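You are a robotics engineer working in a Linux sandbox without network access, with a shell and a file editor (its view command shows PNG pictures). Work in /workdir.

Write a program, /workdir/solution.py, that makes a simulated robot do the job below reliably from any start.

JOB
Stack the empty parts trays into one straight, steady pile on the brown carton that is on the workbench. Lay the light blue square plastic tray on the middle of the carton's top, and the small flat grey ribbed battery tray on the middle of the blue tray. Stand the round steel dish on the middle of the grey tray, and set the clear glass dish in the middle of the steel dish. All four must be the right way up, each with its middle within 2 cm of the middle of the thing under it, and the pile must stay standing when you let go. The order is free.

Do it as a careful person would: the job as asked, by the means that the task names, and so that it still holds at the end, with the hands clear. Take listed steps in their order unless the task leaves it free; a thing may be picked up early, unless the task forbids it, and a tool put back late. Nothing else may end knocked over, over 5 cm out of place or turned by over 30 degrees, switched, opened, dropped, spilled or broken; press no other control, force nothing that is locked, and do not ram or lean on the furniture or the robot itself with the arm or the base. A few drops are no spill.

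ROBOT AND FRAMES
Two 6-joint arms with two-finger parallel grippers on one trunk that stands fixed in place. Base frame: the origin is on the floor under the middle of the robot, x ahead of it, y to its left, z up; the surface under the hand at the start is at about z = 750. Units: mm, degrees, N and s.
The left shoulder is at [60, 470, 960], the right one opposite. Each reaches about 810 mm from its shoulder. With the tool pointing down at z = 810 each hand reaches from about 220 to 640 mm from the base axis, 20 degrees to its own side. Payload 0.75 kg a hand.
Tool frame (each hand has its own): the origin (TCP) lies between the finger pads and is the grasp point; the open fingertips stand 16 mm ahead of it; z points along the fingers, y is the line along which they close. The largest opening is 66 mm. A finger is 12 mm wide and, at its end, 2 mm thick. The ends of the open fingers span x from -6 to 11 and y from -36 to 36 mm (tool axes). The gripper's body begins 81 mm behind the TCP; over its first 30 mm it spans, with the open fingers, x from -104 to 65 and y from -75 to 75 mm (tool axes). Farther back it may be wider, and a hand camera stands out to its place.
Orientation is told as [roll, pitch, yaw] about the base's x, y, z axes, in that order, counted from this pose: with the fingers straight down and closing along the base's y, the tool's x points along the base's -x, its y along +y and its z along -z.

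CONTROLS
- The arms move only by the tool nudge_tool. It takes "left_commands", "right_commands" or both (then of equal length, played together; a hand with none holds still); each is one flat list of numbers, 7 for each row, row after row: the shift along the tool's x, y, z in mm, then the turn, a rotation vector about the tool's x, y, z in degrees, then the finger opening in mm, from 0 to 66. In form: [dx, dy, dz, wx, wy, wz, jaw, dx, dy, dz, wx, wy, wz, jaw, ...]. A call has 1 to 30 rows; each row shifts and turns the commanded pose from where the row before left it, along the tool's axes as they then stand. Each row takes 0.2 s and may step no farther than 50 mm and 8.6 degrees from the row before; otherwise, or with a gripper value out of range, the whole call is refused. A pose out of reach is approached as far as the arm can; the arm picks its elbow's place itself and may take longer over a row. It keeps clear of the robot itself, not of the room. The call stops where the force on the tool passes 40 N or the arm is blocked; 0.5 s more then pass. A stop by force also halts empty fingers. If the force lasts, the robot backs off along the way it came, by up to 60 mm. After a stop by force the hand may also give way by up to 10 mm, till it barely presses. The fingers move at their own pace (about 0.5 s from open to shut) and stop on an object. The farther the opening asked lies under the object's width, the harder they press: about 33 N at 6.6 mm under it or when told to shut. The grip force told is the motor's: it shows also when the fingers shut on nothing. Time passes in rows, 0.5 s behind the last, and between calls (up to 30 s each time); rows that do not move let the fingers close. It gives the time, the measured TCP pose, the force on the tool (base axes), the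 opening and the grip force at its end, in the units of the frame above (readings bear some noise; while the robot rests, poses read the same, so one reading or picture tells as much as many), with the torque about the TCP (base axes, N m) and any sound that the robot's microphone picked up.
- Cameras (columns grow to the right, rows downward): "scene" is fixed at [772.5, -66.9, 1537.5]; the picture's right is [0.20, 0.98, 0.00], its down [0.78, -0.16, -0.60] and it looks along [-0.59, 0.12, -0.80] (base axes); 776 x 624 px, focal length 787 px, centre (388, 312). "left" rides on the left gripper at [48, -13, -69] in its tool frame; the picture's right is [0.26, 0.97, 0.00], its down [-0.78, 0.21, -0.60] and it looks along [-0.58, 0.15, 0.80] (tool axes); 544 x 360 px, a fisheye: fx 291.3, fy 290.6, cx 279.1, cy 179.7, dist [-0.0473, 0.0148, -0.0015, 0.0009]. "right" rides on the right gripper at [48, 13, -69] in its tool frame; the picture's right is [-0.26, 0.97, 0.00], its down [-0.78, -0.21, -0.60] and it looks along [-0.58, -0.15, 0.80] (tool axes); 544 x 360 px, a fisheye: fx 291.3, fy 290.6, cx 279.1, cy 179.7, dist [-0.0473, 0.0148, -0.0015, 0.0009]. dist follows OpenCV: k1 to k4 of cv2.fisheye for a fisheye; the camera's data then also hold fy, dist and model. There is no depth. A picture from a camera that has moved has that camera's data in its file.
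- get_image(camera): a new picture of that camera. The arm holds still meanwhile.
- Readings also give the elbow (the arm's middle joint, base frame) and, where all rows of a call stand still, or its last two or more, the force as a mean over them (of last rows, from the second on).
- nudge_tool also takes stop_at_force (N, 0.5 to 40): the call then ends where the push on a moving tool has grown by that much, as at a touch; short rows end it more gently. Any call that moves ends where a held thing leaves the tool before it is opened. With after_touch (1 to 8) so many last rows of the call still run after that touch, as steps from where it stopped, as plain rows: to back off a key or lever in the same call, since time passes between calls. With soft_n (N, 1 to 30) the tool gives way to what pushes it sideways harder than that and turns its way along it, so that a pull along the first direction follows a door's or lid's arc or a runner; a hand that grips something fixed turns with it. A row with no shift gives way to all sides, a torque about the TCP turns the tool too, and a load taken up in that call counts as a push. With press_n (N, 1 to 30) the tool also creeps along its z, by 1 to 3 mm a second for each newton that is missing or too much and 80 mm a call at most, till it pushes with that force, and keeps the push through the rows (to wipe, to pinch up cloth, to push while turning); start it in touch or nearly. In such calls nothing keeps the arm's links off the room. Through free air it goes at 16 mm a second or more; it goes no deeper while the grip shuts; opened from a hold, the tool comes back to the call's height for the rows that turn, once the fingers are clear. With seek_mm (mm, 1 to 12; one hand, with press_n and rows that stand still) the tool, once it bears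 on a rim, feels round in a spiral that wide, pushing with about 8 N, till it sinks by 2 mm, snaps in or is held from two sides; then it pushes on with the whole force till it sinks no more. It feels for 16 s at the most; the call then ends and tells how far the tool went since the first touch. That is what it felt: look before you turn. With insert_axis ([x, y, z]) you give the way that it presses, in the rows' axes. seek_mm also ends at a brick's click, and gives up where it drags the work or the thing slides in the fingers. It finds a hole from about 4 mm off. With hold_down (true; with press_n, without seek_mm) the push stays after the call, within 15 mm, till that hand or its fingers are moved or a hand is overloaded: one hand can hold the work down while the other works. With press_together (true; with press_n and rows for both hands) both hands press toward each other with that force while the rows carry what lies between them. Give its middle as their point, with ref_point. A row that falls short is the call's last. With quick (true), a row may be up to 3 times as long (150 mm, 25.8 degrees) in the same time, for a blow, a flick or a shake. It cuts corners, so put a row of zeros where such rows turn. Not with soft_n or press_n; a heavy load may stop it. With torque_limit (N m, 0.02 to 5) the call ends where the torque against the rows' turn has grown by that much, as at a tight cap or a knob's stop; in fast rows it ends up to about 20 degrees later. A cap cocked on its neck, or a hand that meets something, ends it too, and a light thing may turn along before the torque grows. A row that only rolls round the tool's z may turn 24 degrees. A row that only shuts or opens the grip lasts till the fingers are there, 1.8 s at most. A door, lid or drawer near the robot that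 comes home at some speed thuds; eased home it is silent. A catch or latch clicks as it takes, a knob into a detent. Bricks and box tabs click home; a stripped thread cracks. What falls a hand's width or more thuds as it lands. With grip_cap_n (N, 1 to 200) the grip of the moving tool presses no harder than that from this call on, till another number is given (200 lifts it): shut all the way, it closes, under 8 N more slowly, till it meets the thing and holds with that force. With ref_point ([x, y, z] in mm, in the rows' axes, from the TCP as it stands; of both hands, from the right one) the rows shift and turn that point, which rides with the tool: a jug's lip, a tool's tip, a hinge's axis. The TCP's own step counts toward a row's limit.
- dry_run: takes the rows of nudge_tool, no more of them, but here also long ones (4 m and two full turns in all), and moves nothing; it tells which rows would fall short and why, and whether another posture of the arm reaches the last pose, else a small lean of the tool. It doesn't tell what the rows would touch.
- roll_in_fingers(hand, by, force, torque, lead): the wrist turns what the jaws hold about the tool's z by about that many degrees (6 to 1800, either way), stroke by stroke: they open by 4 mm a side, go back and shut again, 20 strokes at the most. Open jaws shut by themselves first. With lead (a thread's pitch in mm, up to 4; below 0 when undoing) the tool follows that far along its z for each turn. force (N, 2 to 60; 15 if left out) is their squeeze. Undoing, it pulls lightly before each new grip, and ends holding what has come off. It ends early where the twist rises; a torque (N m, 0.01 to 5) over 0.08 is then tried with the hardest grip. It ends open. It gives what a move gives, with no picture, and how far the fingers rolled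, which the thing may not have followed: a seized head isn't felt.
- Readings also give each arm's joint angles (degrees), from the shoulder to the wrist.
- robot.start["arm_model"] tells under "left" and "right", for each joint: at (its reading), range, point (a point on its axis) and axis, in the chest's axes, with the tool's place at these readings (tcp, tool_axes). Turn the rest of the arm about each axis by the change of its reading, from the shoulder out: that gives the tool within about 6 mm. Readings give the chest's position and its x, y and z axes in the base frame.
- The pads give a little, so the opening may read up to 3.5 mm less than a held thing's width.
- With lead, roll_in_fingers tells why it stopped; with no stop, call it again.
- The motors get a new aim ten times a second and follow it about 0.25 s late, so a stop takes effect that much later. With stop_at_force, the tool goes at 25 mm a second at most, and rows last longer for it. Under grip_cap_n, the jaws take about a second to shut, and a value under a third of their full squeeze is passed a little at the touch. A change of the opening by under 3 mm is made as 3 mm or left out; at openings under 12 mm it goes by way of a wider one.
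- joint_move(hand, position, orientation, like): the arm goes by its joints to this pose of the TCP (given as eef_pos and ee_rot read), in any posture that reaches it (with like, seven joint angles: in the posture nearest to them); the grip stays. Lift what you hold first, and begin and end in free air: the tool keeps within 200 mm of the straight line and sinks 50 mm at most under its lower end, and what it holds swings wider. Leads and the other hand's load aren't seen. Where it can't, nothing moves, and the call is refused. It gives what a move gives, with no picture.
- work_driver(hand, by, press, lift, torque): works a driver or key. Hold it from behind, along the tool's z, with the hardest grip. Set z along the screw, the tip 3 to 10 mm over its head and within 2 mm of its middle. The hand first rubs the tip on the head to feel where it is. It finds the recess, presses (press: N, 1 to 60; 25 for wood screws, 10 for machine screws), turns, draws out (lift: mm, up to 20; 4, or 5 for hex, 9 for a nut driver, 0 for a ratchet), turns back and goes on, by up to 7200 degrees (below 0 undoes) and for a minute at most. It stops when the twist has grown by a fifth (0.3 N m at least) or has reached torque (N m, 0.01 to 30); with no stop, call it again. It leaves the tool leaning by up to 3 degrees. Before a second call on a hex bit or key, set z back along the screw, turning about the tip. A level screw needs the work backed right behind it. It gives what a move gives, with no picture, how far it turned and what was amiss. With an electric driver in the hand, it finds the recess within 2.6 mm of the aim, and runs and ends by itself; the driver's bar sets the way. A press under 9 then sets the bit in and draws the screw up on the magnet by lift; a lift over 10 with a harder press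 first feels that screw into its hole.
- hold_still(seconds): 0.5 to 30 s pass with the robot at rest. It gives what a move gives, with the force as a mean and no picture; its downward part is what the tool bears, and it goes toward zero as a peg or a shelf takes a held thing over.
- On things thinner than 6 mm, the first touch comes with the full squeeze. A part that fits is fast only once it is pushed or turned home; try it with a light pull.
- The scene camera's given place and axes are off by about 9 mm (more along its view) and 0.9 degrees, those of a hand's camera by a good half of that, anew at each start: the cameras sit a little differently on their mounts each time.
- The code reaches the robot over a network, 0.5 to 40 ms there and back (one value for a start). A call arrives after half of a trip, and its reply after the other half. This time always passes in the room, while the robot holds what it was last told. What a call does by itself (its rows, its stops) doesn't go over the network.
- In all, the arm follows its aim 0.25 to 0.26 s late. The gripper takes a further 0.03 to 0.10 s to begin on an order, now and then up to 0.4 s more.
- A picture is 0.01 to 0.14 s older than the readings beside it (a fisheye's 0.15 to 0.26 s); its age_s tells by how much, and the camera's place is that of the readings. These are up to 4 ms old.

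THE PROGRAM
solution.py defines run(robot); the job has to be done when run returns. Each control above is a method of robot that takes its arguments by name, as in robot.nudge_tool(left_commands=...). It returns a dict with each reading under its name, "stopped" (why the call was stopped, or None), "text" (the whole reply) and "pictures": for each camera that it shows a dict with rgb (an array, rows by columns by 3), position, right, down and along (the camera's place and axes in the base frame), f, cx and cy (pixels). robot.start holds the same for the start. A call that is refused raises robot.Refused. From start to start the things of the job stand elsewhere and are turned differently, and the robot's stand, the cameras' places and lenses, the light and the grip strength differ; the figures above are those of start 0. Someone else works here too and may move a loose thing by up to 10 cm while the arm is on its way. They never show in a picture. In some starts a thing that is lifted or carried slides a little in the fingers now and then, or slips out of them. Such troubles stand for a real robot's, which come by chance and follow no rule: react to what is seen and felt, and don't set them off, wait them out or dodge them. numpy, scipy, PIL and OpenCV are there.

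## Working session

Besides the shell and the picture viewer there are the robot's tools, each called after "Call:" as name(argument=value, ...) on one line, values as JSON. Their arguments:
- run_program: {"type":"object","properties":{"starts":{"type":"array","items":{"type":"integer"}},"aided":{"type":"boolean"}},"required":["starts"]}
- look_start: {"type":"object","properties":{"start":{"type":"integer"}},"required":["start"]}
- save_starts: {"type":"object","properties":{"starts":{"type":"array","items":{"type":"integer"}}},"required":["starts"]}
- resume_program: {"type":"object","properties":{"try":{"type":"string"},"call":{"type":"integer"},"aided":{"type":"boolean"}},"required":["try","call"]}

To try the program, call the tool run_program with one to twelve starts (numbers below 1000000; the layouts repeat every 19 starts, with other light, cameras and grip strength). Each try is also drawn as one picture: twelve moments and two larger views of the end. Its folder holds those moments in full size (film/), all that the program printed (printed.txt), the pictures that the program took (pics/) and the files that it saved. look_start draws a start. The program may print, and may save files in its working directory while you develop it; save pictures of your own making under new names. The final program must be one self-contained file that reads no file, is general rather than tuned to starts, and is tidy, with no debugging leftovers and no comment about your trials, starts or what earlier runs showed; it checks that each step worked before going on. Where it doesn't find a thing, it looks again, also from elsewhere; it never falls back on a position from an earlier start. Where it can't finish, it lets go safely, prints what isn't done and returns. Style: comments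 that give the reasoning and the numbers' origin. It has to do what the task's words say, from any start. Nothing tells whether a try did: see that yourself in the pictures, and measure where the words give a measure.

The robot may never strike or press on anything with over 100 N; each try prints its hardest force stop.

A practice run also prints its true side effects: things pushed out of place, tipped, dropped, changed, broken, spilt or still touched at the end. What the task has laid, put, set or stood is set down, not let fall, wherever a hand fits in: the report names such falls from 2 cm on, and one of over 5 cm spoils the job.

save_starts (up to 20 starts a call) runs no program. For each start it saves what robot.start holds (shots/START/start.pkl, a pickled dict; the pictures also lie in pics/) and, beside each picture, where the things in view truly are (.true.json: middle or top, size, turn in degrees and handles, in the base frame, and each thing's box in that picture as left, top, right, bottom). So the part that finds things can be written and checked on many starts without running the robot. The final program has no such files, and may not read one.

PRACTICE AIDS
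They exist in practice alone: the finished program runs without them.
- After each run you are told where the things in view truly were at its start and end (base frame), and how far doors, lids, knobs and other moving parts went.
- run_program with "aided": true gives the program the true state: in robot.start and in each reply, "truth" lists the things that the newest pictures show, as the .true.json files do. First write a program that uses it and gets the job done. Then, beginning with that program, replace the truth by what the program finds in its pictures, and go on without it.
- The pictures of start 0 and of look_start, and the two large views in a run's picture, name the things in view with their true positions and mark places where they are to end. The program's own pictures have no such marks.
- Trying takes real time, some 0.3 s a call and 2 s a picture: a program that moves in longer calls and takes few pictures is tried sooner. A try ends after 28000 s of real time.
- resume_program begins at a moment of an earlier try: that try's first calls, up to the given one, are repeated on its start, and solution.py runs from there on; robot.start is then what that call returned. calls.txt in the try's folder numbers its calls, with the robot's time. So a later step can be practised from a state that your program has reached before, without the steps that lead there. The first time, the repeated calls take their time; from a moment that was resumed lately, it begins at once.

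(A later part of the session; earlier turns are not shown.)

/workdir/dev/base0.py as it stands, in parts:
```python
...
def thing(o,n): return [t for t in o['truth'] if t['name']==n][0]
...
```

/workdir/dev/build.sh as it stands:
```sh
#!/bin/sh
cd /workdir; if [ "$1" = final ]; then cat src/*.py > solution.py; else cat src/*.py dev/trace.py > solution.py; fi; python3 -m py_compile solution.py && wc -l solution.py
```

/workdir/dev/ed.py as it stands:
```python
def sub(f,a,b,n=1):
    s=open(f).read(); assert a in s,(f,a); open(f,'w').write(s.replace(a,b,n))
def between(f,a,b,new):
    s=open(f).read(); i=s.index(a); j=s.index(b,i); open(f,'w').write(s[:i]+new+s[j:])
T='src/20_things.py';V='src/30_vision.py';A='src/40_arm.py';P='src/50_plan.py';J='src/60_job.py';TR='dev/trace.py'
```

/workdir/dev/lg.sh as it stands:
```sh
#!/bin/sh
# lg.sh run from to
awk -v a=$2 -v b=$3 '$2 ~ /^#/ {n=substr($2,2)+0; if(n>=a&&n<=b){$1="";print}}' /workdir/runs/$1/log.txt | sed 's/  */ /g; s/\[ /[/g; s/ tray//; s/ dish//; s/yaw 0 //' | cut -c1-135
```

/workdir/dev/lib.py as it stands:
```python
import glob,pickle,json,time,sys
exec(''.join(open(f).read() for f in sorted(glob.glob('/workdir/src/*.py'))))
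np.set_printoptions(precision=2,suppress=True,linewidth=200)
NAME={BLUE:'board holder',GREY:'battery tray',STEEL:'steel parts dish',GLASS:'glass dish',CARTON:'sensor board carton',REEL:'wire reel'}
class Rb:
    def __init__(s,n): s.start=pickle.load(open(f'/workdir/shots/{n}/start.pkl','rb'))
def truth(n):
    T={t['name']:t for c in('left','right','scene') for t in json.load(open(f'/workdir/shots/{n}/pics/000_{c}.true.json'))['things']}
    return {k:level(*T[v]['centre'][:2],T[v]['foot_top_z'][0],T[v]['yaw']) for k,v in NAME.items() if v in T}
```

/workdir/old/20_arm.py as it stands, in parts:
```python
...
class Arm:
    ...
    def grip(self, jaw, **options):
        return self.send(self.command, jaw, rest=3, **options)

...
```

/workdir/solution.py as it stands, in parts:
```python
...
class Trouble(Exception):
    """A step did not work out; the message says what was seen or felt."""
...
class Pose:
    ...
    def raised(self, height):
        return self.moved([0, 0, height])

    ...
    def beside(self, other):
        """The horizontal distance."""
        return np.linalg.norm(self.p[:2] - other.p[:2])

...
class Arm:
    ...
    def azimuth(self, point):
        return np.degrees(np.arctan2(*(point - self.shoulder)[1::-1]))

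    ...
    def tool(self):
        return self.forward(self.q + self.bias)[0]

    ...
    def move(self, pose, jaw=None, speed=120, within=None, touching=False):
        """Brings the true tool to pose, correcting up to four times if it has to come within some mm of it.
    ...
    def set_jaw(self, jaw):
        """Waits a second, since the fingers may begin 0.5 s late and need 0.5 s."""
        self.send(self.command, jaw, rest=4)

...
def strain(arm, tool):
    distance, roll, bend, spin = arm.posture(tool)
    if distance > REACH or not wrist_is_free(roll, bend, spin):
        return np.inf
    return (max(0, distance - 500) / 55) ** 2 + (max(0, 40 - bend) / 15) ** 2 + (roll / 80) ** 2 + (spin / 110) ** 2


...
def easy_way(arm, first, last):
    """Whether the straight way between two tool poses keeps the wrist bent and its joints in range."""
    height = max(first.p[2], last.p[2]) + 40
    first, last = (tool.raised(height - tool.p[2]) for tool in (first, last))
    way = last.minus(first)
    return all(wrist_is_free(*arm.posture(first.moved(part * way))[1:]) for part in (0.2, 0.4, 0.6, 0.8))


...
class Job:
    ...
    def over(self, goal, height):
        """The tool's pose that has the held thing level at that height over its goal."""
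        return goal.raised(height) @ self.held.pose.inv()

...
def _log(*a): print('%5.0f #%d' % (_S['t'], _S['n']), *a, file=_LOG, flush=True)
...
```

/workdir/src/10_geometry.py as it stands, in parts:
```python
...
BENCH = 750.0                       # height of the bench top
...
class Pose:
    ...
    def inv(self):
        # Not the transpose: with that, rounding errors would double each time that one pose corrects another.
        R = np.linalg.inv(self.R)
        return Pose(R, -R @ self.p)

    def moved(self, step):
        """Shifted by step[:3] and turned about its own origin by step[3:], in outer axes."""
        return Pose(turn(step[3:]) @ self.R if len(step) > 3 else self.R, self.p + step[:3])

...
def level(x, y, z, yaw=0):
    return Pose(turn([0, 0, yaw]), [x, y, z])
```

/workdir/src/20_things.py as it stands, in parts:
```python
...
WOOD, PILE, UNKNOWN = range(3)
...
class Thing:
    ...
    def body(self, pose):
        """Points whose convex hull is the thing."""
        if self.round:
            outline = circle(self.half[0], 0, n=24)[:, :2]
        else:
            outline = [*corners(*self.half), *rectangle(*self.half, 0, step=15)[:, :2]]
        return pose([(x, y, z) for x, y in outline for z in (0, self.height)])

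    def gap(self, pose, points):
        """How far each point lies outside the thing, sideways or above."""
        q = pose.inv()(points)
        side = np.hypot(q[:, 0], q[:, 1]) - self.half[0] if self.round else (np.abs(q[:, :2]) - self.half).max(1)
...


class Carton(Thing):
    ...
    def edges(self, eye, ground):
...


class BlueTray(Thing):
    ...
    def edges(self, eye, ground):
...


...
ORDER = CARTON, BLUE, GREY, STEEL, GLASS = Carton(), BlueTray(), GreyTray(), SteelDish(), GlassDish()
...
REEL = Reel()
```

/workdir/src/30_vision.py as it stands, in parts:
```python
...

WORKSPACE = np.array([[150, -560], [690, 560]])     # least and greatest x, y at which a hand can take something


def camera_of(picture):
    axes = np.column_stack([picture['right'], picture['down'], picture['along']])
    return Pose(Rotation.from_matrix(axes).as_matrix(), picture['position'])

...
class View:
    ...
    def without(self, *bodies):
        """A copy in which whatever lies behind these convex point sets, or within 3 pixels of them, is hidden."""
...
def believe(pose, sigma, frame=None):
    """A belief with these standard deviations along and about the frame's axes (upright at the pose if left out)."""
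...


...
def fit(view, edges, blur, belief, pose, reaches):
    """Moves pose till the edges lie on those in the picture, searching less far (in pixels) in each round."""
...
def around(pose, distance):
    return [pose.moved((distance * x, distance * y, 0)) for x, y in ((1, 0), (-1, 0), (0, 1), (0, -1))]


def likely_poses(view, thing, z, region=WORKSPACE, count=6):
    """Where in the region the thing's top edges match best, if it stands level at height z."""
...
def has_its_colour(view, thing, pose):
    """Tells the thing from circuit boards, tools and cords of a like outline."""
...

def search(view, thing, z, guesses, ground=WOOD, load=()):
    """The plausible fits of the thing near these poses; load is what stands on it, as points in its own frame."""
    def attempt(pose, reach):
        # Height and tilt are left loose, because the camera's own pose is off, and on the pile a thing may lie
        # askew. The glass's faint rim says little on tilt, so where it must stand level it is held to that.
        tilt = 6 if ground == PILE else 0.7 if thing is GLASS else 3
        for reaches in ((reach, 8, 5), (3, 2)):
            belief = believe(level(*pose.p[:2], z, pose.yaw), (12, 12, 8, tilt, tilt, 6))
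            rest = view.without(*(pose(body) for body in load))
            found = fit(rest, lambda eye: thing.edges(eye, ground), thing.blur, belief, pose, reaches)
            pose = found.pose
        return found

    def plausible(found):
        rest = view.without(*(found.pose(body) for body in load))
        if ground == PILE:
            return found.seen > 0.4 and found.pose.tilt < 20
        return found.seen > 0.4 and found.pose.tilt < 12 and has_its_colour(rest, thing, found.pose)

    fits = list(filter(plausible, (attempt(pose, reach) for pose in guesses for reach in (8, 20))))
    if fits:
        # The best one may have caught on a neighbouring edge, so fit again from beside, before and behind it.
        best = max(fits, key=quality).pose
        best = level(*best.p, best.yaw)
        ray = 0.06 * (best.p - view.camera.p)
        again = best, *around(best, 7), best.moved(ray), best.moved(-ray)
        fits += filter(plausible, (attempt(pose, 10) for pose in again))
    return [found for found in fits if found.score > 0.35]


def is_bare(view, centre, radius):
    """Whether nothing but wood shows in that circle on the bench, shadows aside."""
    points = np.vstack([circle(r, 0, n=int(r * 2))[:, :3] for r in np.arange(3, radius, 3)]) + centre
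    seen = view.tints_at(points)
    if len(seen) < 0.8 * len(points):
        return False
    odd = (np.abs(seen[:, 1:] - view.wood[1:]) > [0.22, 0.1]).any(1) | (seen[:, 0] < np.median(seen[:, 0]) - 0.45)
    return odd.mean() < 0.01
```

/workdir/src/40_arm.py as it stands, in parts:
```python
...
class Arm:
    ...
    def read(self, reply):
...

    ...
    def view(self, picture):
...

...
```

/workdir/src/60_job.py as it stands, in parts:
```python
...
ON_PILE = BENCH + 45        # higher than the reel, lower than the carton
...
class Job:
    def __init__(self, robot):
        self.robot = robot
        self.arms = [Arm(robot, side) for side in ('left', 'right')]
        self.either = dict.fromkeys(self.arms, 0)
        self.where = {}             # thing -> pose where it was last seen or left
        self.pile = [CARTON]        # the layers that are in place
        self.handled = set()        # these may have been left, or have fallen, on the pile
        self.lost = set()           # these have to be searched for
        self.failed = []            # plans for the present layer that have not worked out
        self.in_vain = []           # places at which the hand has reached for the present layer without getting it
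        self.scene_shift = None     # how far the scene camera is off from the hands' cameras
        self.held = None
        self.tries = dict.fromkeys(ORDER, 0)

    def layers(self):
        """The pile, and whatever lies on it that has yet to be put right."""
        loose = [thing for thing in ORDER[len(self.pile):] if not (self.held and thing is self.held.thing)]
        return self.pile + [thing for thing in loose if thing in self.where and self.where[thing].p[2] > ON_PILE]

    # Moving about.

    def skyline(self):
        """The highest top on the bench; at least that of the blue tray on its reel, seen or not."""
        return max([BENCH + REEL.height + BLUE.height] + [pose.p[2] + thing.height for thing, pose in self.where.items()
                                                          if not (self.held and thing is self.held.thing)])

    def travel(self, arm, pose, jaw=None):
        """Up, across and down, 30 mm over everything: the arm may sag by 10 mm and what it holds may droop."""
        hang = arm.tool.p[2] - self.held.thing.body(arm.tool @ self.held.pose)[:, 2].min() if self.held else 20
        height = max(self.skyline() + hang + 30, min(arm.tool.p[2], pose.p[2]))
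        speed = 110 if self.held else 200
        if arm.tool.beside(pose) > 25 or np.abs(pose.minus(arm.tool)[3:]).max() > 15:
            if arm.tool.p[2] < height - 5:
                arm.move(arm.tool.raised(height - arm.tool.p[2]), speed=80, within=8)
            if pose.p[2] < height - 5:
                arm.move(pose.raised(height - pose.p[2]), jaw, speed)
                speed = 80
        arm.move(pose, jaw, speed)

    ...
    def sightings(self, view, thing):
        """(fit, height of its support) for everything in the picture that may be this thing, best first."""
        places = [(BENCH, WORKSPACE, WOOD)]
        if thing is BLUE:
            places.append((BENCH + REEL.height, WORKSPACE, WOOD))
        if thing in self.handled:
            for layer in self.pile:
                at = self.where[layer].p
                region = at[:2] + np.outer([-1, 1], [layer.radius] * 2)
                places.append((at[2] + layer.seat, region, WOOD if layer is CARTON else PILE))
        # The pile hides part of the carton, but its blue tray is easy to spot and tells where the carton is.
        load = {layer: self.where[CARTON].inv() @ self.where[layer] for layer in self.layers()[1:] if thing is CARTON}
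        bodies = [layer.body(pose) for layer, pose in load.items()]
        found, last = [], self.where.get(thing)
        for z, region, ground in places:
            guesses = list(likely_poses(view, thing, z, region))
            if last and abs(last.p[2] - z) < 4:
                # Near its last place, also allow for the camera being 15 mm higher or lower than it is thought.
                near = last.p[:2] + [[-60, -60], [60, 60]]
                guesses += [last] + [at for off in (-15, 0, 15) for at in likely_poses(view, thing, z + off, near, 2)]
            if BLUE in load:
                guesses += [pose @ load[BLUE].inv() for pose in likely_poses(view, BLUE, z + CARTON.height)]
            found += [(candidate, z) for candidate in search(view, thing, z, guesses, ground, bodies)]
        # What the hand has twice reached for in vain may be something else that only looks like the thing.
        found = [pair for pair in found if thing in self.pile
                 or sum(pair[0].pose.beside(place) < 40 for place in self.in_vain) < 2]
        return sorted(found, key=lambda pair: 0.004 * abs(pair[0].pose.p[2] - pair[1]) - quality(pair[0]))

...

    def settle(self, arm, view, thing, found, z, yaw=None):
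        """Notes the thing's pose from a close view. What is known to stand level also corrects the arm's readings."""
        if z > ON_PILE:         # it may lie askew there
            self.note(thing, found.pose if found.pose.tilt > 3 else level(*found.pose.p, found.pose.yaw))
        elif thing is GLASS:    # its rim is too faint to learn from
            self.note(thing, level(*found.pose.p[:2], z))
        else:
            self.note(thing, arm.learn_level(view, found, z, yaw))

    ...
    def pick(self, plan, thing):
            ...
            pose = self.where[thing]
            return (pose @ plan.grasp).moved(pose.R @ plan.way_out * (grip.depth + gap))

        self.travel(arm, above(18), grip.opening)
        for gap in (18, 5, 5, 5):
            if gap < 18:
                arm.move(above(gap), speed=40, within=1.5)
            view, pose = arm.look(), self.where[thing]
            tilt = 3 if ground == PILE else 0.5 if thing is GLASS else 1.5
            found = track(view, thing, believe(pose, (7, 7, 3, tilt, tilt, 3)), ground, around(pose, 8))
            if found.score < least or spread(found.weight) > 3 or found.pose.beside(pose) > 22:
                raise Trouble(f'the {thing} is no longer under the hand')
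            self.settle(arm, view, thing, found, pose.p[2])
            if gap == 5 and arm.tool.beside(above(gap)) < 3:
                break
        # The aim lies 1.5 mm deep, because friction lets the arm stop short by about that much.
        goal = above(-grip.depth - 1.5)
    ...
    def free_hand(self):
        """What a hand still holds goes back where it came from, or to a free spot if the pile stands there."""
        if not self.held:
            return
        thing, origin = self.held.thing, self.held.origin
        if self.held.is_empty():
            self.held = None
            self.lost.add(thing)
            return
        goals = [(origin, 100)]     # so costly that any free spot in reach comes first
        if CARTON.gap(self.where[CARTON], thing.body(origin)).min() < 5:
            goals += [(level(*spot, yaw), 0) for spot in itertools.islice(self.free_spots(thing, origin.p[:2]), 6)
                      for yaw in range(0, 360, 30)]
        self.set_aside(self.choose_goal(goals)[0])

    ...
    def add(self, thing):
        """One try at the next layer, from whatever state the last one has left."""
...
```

View /workdir/runs/035_start221/film.png

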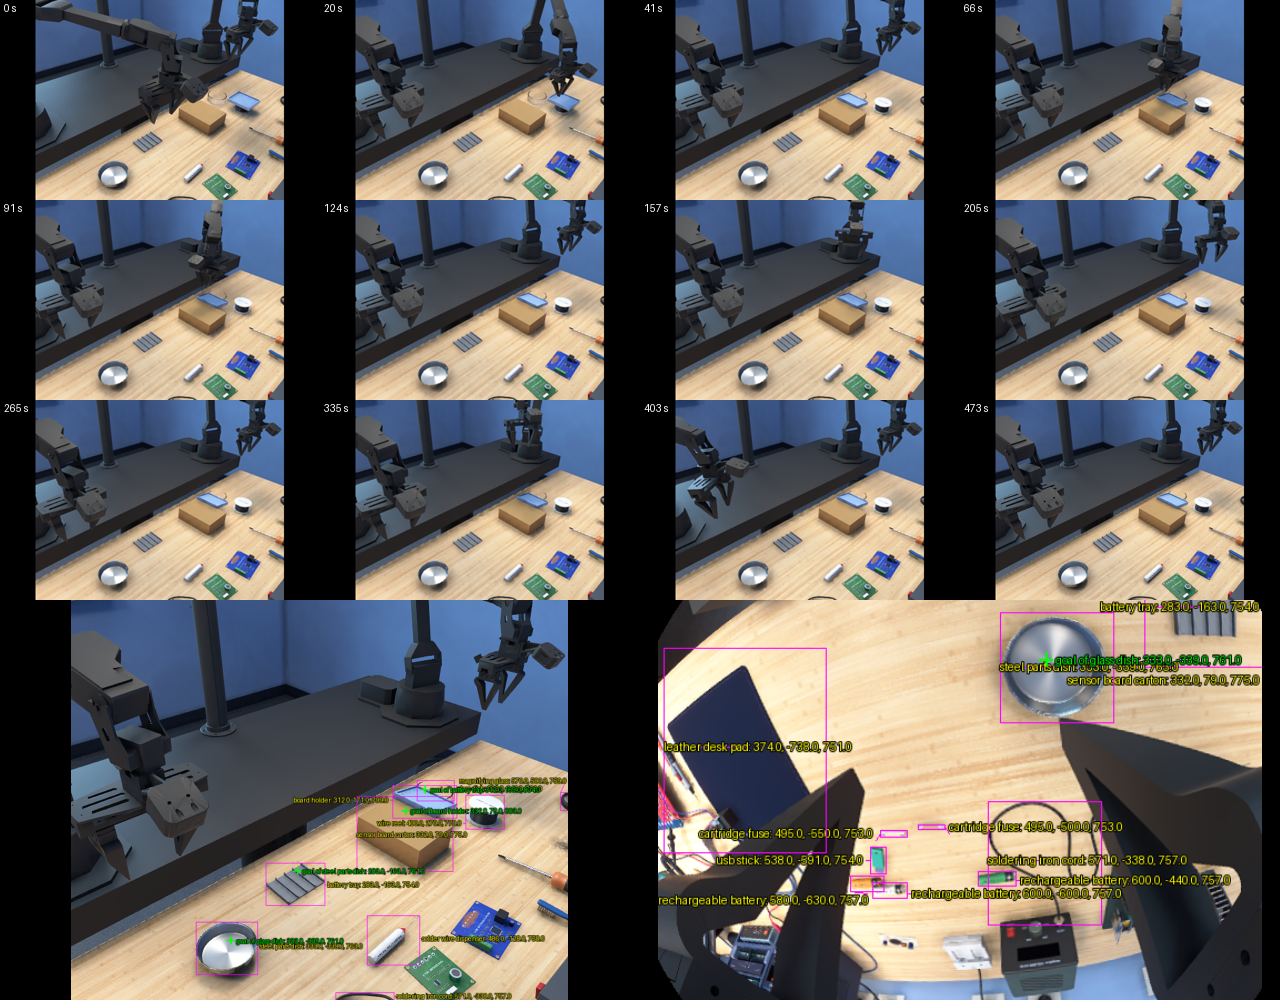

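```bash
cd /workdir; sh dev/lg.sh 035_start221 0 75
```

```text
 #3 sight carton 0.83 1.00 z750 err [8.4 -10.7 -12.8] yaw 1 tilt 0.8/0 | 0.38 1.00 z750 err [-20.3 315.6 -1.1] yaw 87 tilt 1.9/0
 #3 sight blue 0.70 1.00 z790 err [9.1 -10.2 -14.8] yaw 1 tilt 1.9/0 | 0.70 1.00 z750 err [3.9 1. -22.6] tilt 1.1/0
 #3 sight grey 0.82 1.00 z750 err [3.1 -8.7 -14.2] yaw -0 tilt 2.1/0 | 0.49 1.00 z750 err [12.9 1.9 -2.1] yaw -0 tilt 3.4/0
 #3 sight steel 0.81 1.00 z750 err [9.6 -13.6 -4.5] tilt 1.1/0
 #3 sight glass 0.62 1.00 z750 err [8.6 -10.8 -15.1] tilt 0.3/0 | 0.59 1.00 z750 err [12.8 -17.9 -10. ] yaw 0 tilt 0.5/0
 #3 PLAN blue left 3.8 lean 5 [424. 4. 47. -41.] [523. 5. 64. -63.] goal [340.5 68. 800. ] 2
 #3 inspect_pile
 #5 sight carton 0.83 0.97 z750 err [7.3 9.9 -3.9] yaw -2 tilt 3.2/0 | 0.49 0.92 z750 err [-3.7 10.1 -4.3] yaw -2 tilt 3.4/0
 #7 sight carton 0.84 0.99 z750 err [6.1 2.6 0.1] yaw 1 tilt 0.4/0 | 0.53 0.92 z750 err [-12. -19.2 -5.9] yaw -89 tilt 0.9/0
 #7 PILE carto [332. 79. 750.] t0
 #9 sight blue 0.86 1.00 z790 err [5.5 1.2 -0.2] tilt 0.5/0 | 0.63 1.00 z750 err [39.6 -5.3 -31.1] yaw -90 tilt 0.5/0
 #9 PLAN blue left 3.8 lean 5 [414. 4. 46. -39.] [511. 5. 62. -63.] goal [338. 80.6 800. ] 2
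 #9 pick
 #12 track blue 0.90 0.70 s0 [-0.3 -1.1 1.6 0.4 0.1 -0. ] err [5.7 0.4 1.6] yaw 1 tilt 0.4/0 sp0.4
 #16 track blue 0.89 0.68 s0 [-0.8 0.4 0.8 0.2 0. -0. ] err [5.8 0. 0.8] tilt 0.2/0 sp0.4
 #17 move touch [0.4 -0.7 1.4 -0.1 0.2 -0.1]
 #18 jaw 0 3.0 28.4 bias [-0.9 -0.2 0. 2.4 -1.7 1.3]
 #19 move [0.4 -2.8 -2.3 -0.4 0.4 0.6]
 #20 hold blue 0.91 0.49 s0 [0.3 0.1 0.7 0.7 -0.1 0. ] err [5.7 -0.3 0.2] tilt 0.6/0 sp0.4
 #20 hold+ blue 0.91 0.49 s0 [0.3 0.2 0.7 0.8 -0.2 0. ] err [5.7 -0.3 0.2] tilt 0.5/0 sp0.7
 #20 vantage [37.5 65. 50. ]
 #23 hold blue 0.90 0.49 s0 [0.3 0.1 0.5 0.5 -0.1 0.1] err [6.7 -0.2 0.5] yaw 1 tilt 0.3/0 sp0.4
 #23 hold+ blue 0.90 0.49 s0 [0.3 0.1 0.4 0.6 -0.1 0.1] err [6.7 -0.2 0.5] yaw 1 tilt 0.3/0 sp0.7
 #23 track carton 0.48 0.26 s0 [1.5 -2.5 0.2 0. -0. -0. ] err [7.5 -0.9 0.2] yaw 1 tilt 0.0/0 sp1.9
 #25 sight carton 0.82 1.00 z750 err [6.7 1.5 -12.9] yaw 1 tilt 0.8/0 | 0.54 0.89 z750 err [78.1 372. -5.7] yaw -0 tilt 7.7/0
 #25 vantage [-65. 37.5 50. ]
 #26 STOPPED stopped in row 9 (left hand): the held thing left the tool; the commanded pose is now the measured one
 #26 PRINT Trouble: the left arm's move ended early (stopped in row 9 (left hand): the held thing left the tool; the commanded pose is 
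 #26 find
 #28 sight blue 0.56 1.00 z800 err [25. -42.9 11.5] yaw -7 tilt 6.8/13 | 0.57 1.00 z800 err [29.4 -50.4 17.1] yaw -8 tilt 7.3/13
 #30 sight blue 0.80 0.86 z790 err [7.2 -1.5 -0.7] yaw 1 tilt 10.1/13 | 0.55 1.00 z750 err [34.3 -7.5 -32.8] yaw -89 tilt 10.2/13
 #32 sight blue 0.75 1.00 z790 err [5.8 0.3 -0.6] yaw -0 tilt 10.2/13 | 0.60 1.00 z750 err [6.2 -11.6 -28.1] yaw -89 tilt 5.2/13
 #32 PLAN blue left 3.5 lean 5 [356. -4. 40. 38.] [445. -3. 51. 32.] goal [338.8 80.2 800. ] 2
 #32 inspect_pile
 #34 sight carton 0.60 0.99 z750 err [7. 1.3 -3.3] tilt 0.7/0 | 0.48 0.84 z750 err [-12. -34.7 -2.8] yaw -90 tilt 8.5/0
 #36 sight carton 0.58 1.00 z750 err [10.2 1. -5.6] yaw 1 tilt 1.7/0 | 0.58 1.00 z750 err [16.9 -3.8 -15.6] yaw 2 tilt 5.2/0
 #36 PILE carto [332. 79. 750.] t0
 #38 sight blue 0.74 0.97 z790 err [7. -1.5 0.5] yaw -0 tilt 11.4/13 | 0.54 1.00 z750 err [36.4 -15. -28.8] yaw -89 tilt 10.5/13
 #40 sight blue 0.77 0.97 z790 err [6.4 -0.4 -0.2] yaw -1 tilt 11.0/13 | 0.56 1.00 z750 err [35.7 -13.6 -29.8] yaw -90 tilt 10.1/13
 #40 PLAN blue left 3.4 lean 5 [357. -4. 40. 38.] [450. -3. 52. 31.] goal [342.1 76. 800. ] 2
 #40 pick
 #43 track blue 0.52 0.73 s2 [0.5 0.3 -1.3 -1.9 -0.2 0. ] err [6.3 0.6 -3.3] yaw -1 tilt 1.9/13 sp0.5
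 #43 PRINT Trouble: the blue is no longer under the hand.
 #43 PLAN blue left 4.1 lean 5 [357. -4. 40. 38.] [450. -3. 52. 31.] goal [342.1 76. 800. ] 2
 #43 inspect_pile
 #46 sight carton 0.60 0.99 z750 err [7.2 2.2 -2.4] tilt 0.9/0 | 0.48 0.98 z750 err [9.5 -12.4 -4. ] yaw 1 tilt 8.7/0
 #48 sight carton 0.60 1.00 z750 err [17.7 -3.5 -12.8] yaw 2 tilt 5.4/0 | 0.44 1.00 z750 err [-11.5 63.7 -0.7] yaw -90 tilt 0.7/0
 #48 PILE carto [332. 79. 750.] t0
 #50 sight blue 0.75 1.00 z790 err [6.6 -1.5 2.1] yaw -0 tilt 10.8/13 | 0.58 1.00 z750 err [7.4 -13.8 -24.9] yaw -90 tilt 5.7/13
 #52 sight blue 0.76 1.00 z790 err [5.9 0.5 -0.2] yaw -1 tilt 10.3/13 | 0.59 1.00 z750 err [6.5 -11.6 -26.7] yaw -90 tilt 5.2/13
 #52 PLAN blue left 4.2 lean 5 [355. -4. 40. 38.] [459. -3. 53. 31.] goal [350.8 72. 800. ] 3
 #52 pick
 #55 track blue 0.53 0.74 s2 [0.2 -0.6 -1.4 -2. -0. -0.1] err [5.5 1.2 -3.4] yaw -1 tilt 2.0/13 sp0.5
 #58 track blue 0.48 0.69 s2 [-0.5 -0.4 1.7 -1.8 -0.5 0.2] err [4.5 1.5 -0.3] yaw -1 tilt 1.9/13 sp0.6
 #58 PRINT Trouble: the blue is no longer under the hand.
 #58 PLAN blue left 4.9 lean 5 [355. -4. 40. 38.] [459. -3. 53. 31.] goal [350.8 72. 800. ] 3
 #58 inspect_pile
 #59 move [0.4 1.7 1. 0.3 0.4 0.1]
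 #61 sight carton 0.58 0.97 z750 err [7.9 2. -3.7] yaw 2 tilt 5.0/0 | 0.48 0.99 z750 err [8.5 -8.1 0.3] yaw 1 tilt 7.3/0
 #63 sight carton 0.61 1.00 z750 err [11.2 6.1 -1.9] yaw 1 tilt 1.7/0 | 0.57 1.00 z750 err [18.4 -0.2 -17.6] yaw 2 tilt 5.9/0
 #63 PILE carto [332. 79. 750.] t0
 #65 sight blue 0.42 1.00 z790 err [274.5 -336.7 1.5] yaw -2 tilt 2.3/13 | 0.35 1.00 z750 err [234.4 -241.5 -39.6] yaw 82 tilt 4.8/13
 #67 sight blue 0.60 1.00 z750 err [47.3 -1.5 -37.9] yaw -89 tilt 9.6/13 | 0.69 0.51 z750 err [2.5 -331.9 -50. ] yaw 1 tilt 9.8/13
 #69 sight blue 0.41 0.96 z750 err [-8.5 -358.9 -64.6] yaw 89 tilt 9.9/13 | 0.36 0.97 z750 err [-2.6 -349.3 -54.3] yaw -2 tilt 4.5/13
 #70 move [-0.7 1.3 -12.2 1.4 0.1 -0.1]
 #71 sight blue 0.36 1.00 z750 err [352.1 -423.7 -31.6] tilt 4.6/13 | 0.38 1.00 z750 err [9.6 -347.8 -58.1] yaw -1 tilt 4.5/13
 #71 PRINT Trouble: the blue is not where it was last seen.
 #71 find
 #73 sight blue 0.56 1.00 z800 err [24.9 -42.7 11.3] yaw -7 tilt 6.8/13 | 0.57 1.00 z800 err [29.3 -50.2 17. ] yaw -8 tilt 7.3/13
 #75 sight blue
```

```bash
cd /workdir; sh dev/lg.sh 035_start202 78 112 | head -50; cat dev/show.py; ls runs/035_start202/pics | sed -n 28,44p
```

```text
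 #78 jaw 30 41.8 32.8 bias [0.5 0.5 -1.1 -1.4 2.3 0.3]
 #80 hold grey 0.73 0.67 s0 [0.9 0.2 -0.1 0.2 0.5 -0.2] err [-4.1 2.4 0.5] tilt 0.8/0 sp0.6
 #80 hold+ grey 0.78 0.71 s1 [-1.6 0.5 -2.3 0.1 2.5 -0.1] err [-6.4 2.6 -1.7] tilt 2.7/0 sp0.6
 #80 vantage [-50. 0. 50.]
 #81 move [0.9 1.7 0.7 0.4 -0.1 0. ]
 #82 PRINT INJECT drop grey [-50.9 -1.9 52. ]
 #83 jaw 66 65.8 0.1 bias [0.5 0.5 -1.1 -1.4 2.3 0.3]
 #84 jaw 30 29.7 0.1 bias [0.5 0.5 -1.1 -1.4 2.3 0.3]
 #84 PRINT Trouble: the grey is not seen in the fingers.
 #84 find
 #86 sight grey 0.56 1.00 z750 err [455. -181. 701.5] yaw 80 tilt 1.7/180 | 0.57 1.00 z750 err [455.9 -189.1 695.8] yaw 80 tilt 1.8/180
 #88 sight grey 0.50 1.00 z750 at [637.2 -241.2 764.1] y90 t0.3 | 0.38 1.00 z750 at [626.1 -241.2 763.7] y90 t0.7
 #90 sight grey 0.52 1.00 z750 at [635.1 -241.1 765.8] y89 t1.3 | 0.41 1.00 z750 at [622.8 -227.9 770.3] y-1 t3.7
 #93 sight grey 0.50 1.00 z750 at [659.3 -256.5 747.3] y89 t0.6 | 0.50 1.00 z750 at [649.1 -244.5 754. ] y89 t1.6
 #95 sight grey 0.51 1.00 z750 at [659.7 -251.1 750.8] y89 t1.1 | 0.50 1.00 z750 at [668.9 -258.3 745.2] y89 t1.4
 #95 PLAN grey left 0.5 lean 5 [457. 5. 56. -64.] [455. -4. 53. 39.] goal [333.7 81.9 808.5] -89
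 #95 inspect_pile
 #97 sight carton 0.83 0.82 z750 err [7.9 -2. -0.5] tilt 0.2/0 | 0.68 0.78 z750 err [9.4 -16.3 -5. ] yaw 1 tilt 4.9/0
 #97 track blue 0.85 0.62 s0 [0.5 -0.6 -0.4 0.1 0.1 0.4] err [9. -2.2 -0.4] tilt 0.1/0 sp0.9
 #97 PILE carto [332. 79. 750.] t0 blue [334. 78. 800.] t0
 #99 sight grey 0.50 1.00 z750 at [661.1 -251.4 749.3] y91 t1.5 | 0.51 1.00 z750 at [652.5 -242.5 754.9] y91 t1.8
 #101 sight grey 0.49 1.00 z750 at [663.3 -249.3 750.2] y91 t1.3 | 0.49 1.00 z750 at [671.6 -255.8 744.7] y91 t1.3
 #101 PLAN grey left 0.4 lean 5 [478. 5. 59. -60.] [466. -4. 54. 39.] goal [343. 75.9 808.5] -89
 #101 pick
 #104 track grey 0.27 0.80 s2 [5.1 -4.8 1.9 -1. 0.4 0.8] at [358.6 75.9 825.5] y2 t1.1 sp1.5
 #104 PRINT Trouble: the grey is no longer under the hand.
 #104 PLAN grey left 1.1 lean 5 [478. 5. 59. -60.] [466. -4. 54. 39.] goal [343. 75.9 808.5] -89
 #104 inspect_pile
 #105 move [-0.2 -0.8 -2.1 0.4 0.1 0.1]
 #107 sight carton 0.82 0.85 z750 err [8.1 -1.5 -0.1] tilt 0.1/0 | 0.66 0.83 z750 err [9.6 -13.4 -2.6] yaw 1 tilt 1.4/0
 #107 track blue 0.78 0.51 s0 [0.1 -0.1 -1. 0.2 -0.2 0.1] err [8.8 -1.8 -1. ] tilt 0.3/0 sp0.8
 #107 PILE carto [332. 79. 750.] t0 blue [334. 78. 800.] t0
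 #109 sight grey 0.52 1.00 z750 at [654.8 -247.9 750.8] y89 t0.4 | 0.52 1.00 z750 at [661.3 -255. 746.4] y89 t0.2
 #111 sight grey 0.52 1.00 z800 at [355.1 80.4 822.8] y1 t1.1 | 0.51 1.00 z800 at [316.2 79.6 823. ] y1 t0.6
 #111 PLAN grey left 1.1 lean 5 [479. 5. 59. -59.] [465. -4. 54. 39.] goal [342.8 76.2 808.5] -89
 #111 pick
"""show.py cols scale run:call,call ... ; first call at or after each number"""
exec(open('/workdir/dev/views.py').read())
cols,scale=int(sys.argv[1]),float(sys.argv[2]); ims=[]
for arg in sys.argv[3:]:
    run,calls=arg.split(':'); V=load_views(run)
    for n in map(int,calls.split(',')):
        n=min(d['n'] for d in V if d['n']>=n); D=[d for d in V if d['n']==n]; best={}
        for d in D:
            if d['kind']=='track': best.setdefault(d['thing'],d['fit'])
            elif d['truth']:
                z=d['truth']['foot_top_z'][0]; F=list(search(d['view'],d['thing'],z,list(likely_poses(d['view'],d['thing'],z))))
                if F: best.setdefault(d['thing'],max(F,key=quality).pose)
        im=draw(D[0],list(best.items()),scale); ims.append(cv2.resize(im,None,fx=360*scale/im.shape[0],fy=360*scale/im.shape[0],interpolation=cv2.INTER_AREA) if D[0]['side']=='scene' else im)
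sheet(ims,cols)
044_left.png
048_left.json
048_left.png
055_left.json
055_left.png
060_left.json
060_left.png
062_left.json
062_left.png
064_left.json
064_left.png
070_left.json
070_left.png
072_left.json
072_left.png
080_left.json
080_left.png
```

```bash
cd /workdir; cp -r src old/src_v8a; python3 - <<'E'
exec(open('dev/ed.py').read())
between(V,"def search(","def is_bare(",'''def search(view, thing, place, guesses, load=()):
    """The plausible fits of the thing near these poses; load is what stands on it, as points in its own frame."""
    # Height and tilt are never fixed, because the camera's own pose is off. The glass's faint rim says little on
    # tilt, so where it must stand level it is held to that.
    tilt, steepest = (10, 40) if place.askew else (0.7 if thing is GLASS else 3, 12)

    def attempt(pose, reach):
        for reaches in ((reach, 8, 5), (3, 2)):
            belief = believe(level(*pose.p[:2], place.z, pose.yaw), (12, 12, 8, tilt, tilt, 6))
            rest = view.without(*(pose(body) for body in load))
            found = fit(rest, lambda eye: thing.edges(eye, place.ground), thing.blur, belief, pose, reaches)
            pose = found.pose
        return found

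    def plausible(found):
        rest = view.without(*(found.pose(body) for body in load))
        return (found.seen > 0.4 and found.pose.tilt < steepest
                and (place.ground == PILE or has_its_colour(rest, thing, found.pose)))

    if place.askew:
        guesses = guesses + [pose.moved((0, 0, 0, *(20 * way), 0)) for pose in guesses[:3] for way in COMPASS]
    fits = list(filter(plausible, (attempt(pose, reach) for pose in guesses for reach in (8, 20))))
    if fits:
        # The best one may have caught on a neighbouring edge, so fit again from beside, before and behind it.
        best = max(fits, key=quality).pose
        best = best if place.askew else level(*best.p, best.yaw)
        ray = 0.06 * (best.p - view.camera.p)
        again = best, *around(best, 7), best.moved(ray), best.moved(-ray)
        fits += filter(plausible, (attempt(pose, 10) for pose in again))
    return [found for found in fits if found.score > 0.35]


''')
sub(V,"""WORKSPACE = np.array([[150, -560], [690, 560]])     # least and greatest x, y at which a hand can take something
""","""WORKSPACE = np.array([[150, -560], [690, 560]])     # least and greatest x, y at which a hand can take something
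COMPASS = np.array([[1, 0], [-1, 0], [0, 1], [0, -1]])

# Where a thing may be: the height of its underside, the range of x and y, the ground, and whether it may lie askew.
Place = namedtuple('Place', 'z region ground askew', defaults=(WORKSPACE, WOOD, False))
""")
sub(V,"""    return [pose.moved((distance * x, distance * y, 0)) for x, y in ((1, 0), (-1, 0), (0, 1), (0, -1))]
""","""    return [pose.moved((*(distance * way), 0)) for way in COMPASS]


def near(pose, distance):
    return pose.p[:2] + np.outer([-1, 1], [distance, distance])
""")
between(J,"        places = [(BENCH, WORKSPACE, WOOD)]","        # The pile hides part","""        places = [Place(BENCH), Place(BENCH + REEL.height)] if thing is BLUE else [Place(BENCH)]
        if thing in self.handled:
            places += [Place(self.where[layer].p[2] + layer.seat, near(self.where[layer], layer.radius),
                             WOOD if layer is CARTON else PILE, True) for layer in self.pile]
        if thing in self.fallen:    # it may lean on its neighbours, which are 25 to 50 mm high, or lie on top of one
            places += [Place(BENCH + height, near(self.fallen[thing], 110), WOOD, True) for height in (14, 32)]
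""")
between(J,"        for z, region, ground in places:","        # What the hand has twice","""        for place in places:
            z = place.z
            guesses = list(likely_poses(view, thing, z, place.region))
            if last and abs(last.p[2] - z) < (12 if place.askew else 4):
                # Near its last place, also allow for the camera being 15 mm higher or lower than it is thought.
                guesses.append(last)
                guesses += [at for off in (-15, 0, 15) for at in likely_poses(view, thing, z + off, near(last, 60), 2)]
            if BLUE in load:
                guesses += [pose @ load[BLUE].inv() for pose in likely_poses(view, BLUE, z + CARTON.height)]
            found += [(candidate, z) for candidate in search(view, thing, place, guesses, bodies)]
""")
sub(J,"""        self.lost = set() ""","""        self.fallen = {}            # thing -> pose in which it was last held before it slipped out
        self.lost = set() """)
between(J,'        """The pile, and whatever lies on it',"    # Moving about.",'''        """The pile, and whatever lies on it or leans against it that has yet to be put right."""
        def on_pile(thing):
            pose = self.where[thing]
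            return pose.p[2] > ON_PILE or (pose.tilt > 3 and self.touches_carton(thing, pose))

        loose = [thing for thing in ORDER[len(self.pile):] if not (self.held and thing is self.held.thing)]
        return self.pile + [thing for thing in loose if thing in self.where and on_pile(thing)]

    def touches_carton(self, thing, pose):
        return CARTON.gap(self.where[CARTON], thing.body(pose)).min() < 5

''')
between(J,"        return max([BENCH + REEL.height + BLUE.height]","    def travel(","""        tops = [thing.body(pose)[:, 2].max() for thing, pose in self.where.items()
                if not (self.held and thing is self.held.thing)]
        return max(BENCH + REEL.height + BLUE.height, *tops, BENCH)

""")
sub(J,"max(BENCH + REEL.height + BLUE.height, *tops, BENCH)","max([BENCH + REEL.height + BLUE.height] + tops)")
sub(J,"""        if z > ON_PILE:         # it may lie askew there
""","""        if self.may_lie_askew(thing, z):
""")
sub(J,"""    def settle(self""","""    def may_lie_askew(self, thing, z):
        return z > ON_PILE or thing in self.fallen

    def settle(self""")
sub(J,"tilt = 3 if ground == PILE else 0.5","tilt = 3 if self.may_lie_askew(thing, pose.p[2]) else 0.5")
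sub(J,"""            self.held = None
            self.lost.add(thing)
""","""            self.fallen[thing], self.held = self.held.arm.tool @ self.held.pose, None
            self.lost.add(thing)
""")
sub(J,"if CARTON.gap(self.where[CARTON], thing.body(origin)).min() < 5:","if self.may_lie_askew(thing, origin.p[2]) or self.touches_carton(thing, origin):")
sub(J,'"""What a hand still holds goes back where it came from, or to a free spot if the pile stands there."""','"""What a hand still holds goes back where it came from, or to a free spot if that is no place for it."""')
E
grep -n "search(" dev/*.py src/*.py | cut -c1-160; sh dev/build.sh; cat dev/views.py
```

```text
dev/greyrib.py:23:                F=search(v,GREY,750,list(likely_poses(v,GREY,750)))
dev/greywall.py:37:                    F=search(vv,GREY,808.5,list(likely_poses(vv,GREY,808.5,reg)),True)
dev/show.py:11:                z=d['truth']['foot_top_z'][0]; F=list(search(d['view'],d['thing'],z,list(likely_poses(d['view'],d['thing'],z))))
dev/t8.py:7:            m=re.search(r'track (\w+) \w+ ([\d.]+) ([\d.]+) s(\d+) \[(.*?)\] err \[(.*?)\] yaw (\S+) tilt (\S+)/(\d+)',L[i-1])
dev/t9.py:6:    f=max(search(v,CARTON,750,[T[CARTON],*around(T[CARTON],20)]),key=quality); v.camera=v.camera.moved(np.r_[(T[CARTON].p-f.pose.p)[:2],0])
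src/30_vision.py:229:def search(view, thing, place, guesses, load=()):
src/60_job.py:121:            found += [(candidate, z) for candidate in search(view, thing, place, guesses, bodies)]
1527 solution.py
exec(open('/workdir/dev/lib.py').read())
def load_views(run):
    """list of dicts with view, thing, ... ; the k-th distinct call number is the k-th picture taken"""
    recs,intr=pickle.load(open(f'/workdir/runs/{run}/views.pkl','rb'))
    files=[f for f in sorted(glob.glob(f'/workdir/runs/{run}/pics/*.png'),key=lambda f:int(f.split('/')[-1].split('_')[0])) if '/000_' not in f]
    cams=[np.array(json.load(open(f[:-3]+'json'))['position']) for f in files]
    out=[];k=-1;last=None
    for r in recs:
        n,name,cam=r[:3]
        if len(r)>9: k=r[9]
        elif n!=last:
            k+=1
            while np.linalg.norm(cams[k]-cam[1])>45: k+=1
        last=n
        f=files[k]; side=f.split('_')[-1][:-4]
        pic=dict(intr[side]); pic['rgb']=cv2.imread(f)[...,::-1]
        v=View(pic,Pose(*cam)); v.hidden=np.unpackbits(r[5])[:v.hidden.size].reshape(v.hidden.shape).copy()
        d=dict(n=n,thing=next(t for t in ORDER if t.name==name),view=v,file=f,side=side,truth=r[8])
        if r[3] is None: d['kind']='sight'; v.wood=r[6]
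        else: d.update(kind='track',expected=Pose(*r[3]),fit=Pose(*r[4]),piled=r[6][0],role=r[6][2],belief=Belief(Pose(*r[3]),r[7])); v.wood=r[6][1]
        out.append(d)
    return out
def draw(d,poses,scale=2):
    v=d['view']; im=cv2.resize(cv2.imread(d['file']),None,fx=scale,fy=scale,interpolation=cv2.INTER_CUBIC)
    for (thing,pose),col in zip(poses,[(0,255,0),(0,0,255),(255,0,255),(255,255,0),(0,255,255),(255,255,255)]*3):
        e=thing.edges(pose.inv()(v.camera.p),UNKNOWN); px=v.project(pose(e[:,:3]))
        for p,fr in zip(px,v.free(px)):
            if fr: cv2.circle(im,tuple(int(x) for x in (p+0.5)*scale-0.5),1,col,-1)
    cv2.putText(im,'#%d '%d['n']+d['file'].split('/')[-1],(3,14),0,0.5,(0,255,0),1)
    return im
def sheet(ims,cols,out='/tmp/m.png'):
    h=max(i.shape[0] for i in ims); w=max(i.shape[1] for i in ims)
    ims=[cv2.copyMakeBorder(i,0,h-i.shape[0],0,w-i.shape[1],0) for i in ims]
    while len(ims)%cols: ims.append(np.zeros_like(ims[0]))
    cv2.imwrite(out,np.vstack([np.hstack(ims[i:i+cols]) for i in range(0,len(ims),cols)]))
```

```bash
cd /workdir; sed -i 's/search(d\[.view.\],d\[.thing.\],z,/search(d["view"],d["thing"],Place(z),/' dev/show.py
cat > dev/inject_e.py <<'E'


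# ---- development: each thing is let fall once or twice, from low down, on the edge of a neighbour ----
_rng = np.random.default_rng(int(time.time())); _left = {t: 2 for t in ORDER}; _st = Job.stack
def _drop(self, goal):
    thing, arm = self.held.thing, self.held.arm
    if _left[thing] > 0:
        _left[thing] -= 1
        now = arm.tool @ self.held.pose
        for _ in range(300):
            others = [o for o in self.where if o is not thing and (o is CARTON or o not in self.pile)]
            o = others[_rng.integers(len(others))]; at = self.where[o]; a = _rng.uniform(0, 6.28)
            r = 0
            while o.gap(at, [at.p + [r * np.cos(a), r * np.sin(a), 1]])[0] < 0: r += 2
            r += _rng.uniform(4, 22)
            p = at.p + [r * np.cos(a), r * np.sin(a), 0]
            p[2] = max(self.where[l].p[2] + l.height for l in self.where if l is not thing and self.where[l].beside(level(*p)) < l.radius + thing.radius) + 6
            pose = level(*p, now.yaw + arm.azimuth(p) - arm.azimuth(now.p))
            if 300 < p[0] < 500 and strain(arm, self.over(pose, 0)) < 3 and easy_way(arm, arm.tool, self.over(pose, 0)): break
        else: return _st(self, goal)
        self.travel(arm, self.over(pose, 0))
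        _log('PRINT INJECT drop', thing, 'on', o, p)
        arm.set_jaw(min(66, arm.opening + 24)); arm.move(arm.tool.raised(35), speed=40); arm.set_jaw(thing.grip.shut)
        raise Trouble('injected')
    return _st(self, goal)
Job.stack = _drop
E
sh dev/build.sh && cat dev/inject_e.py >> solution.py
```

```text
1527 solution.py
```

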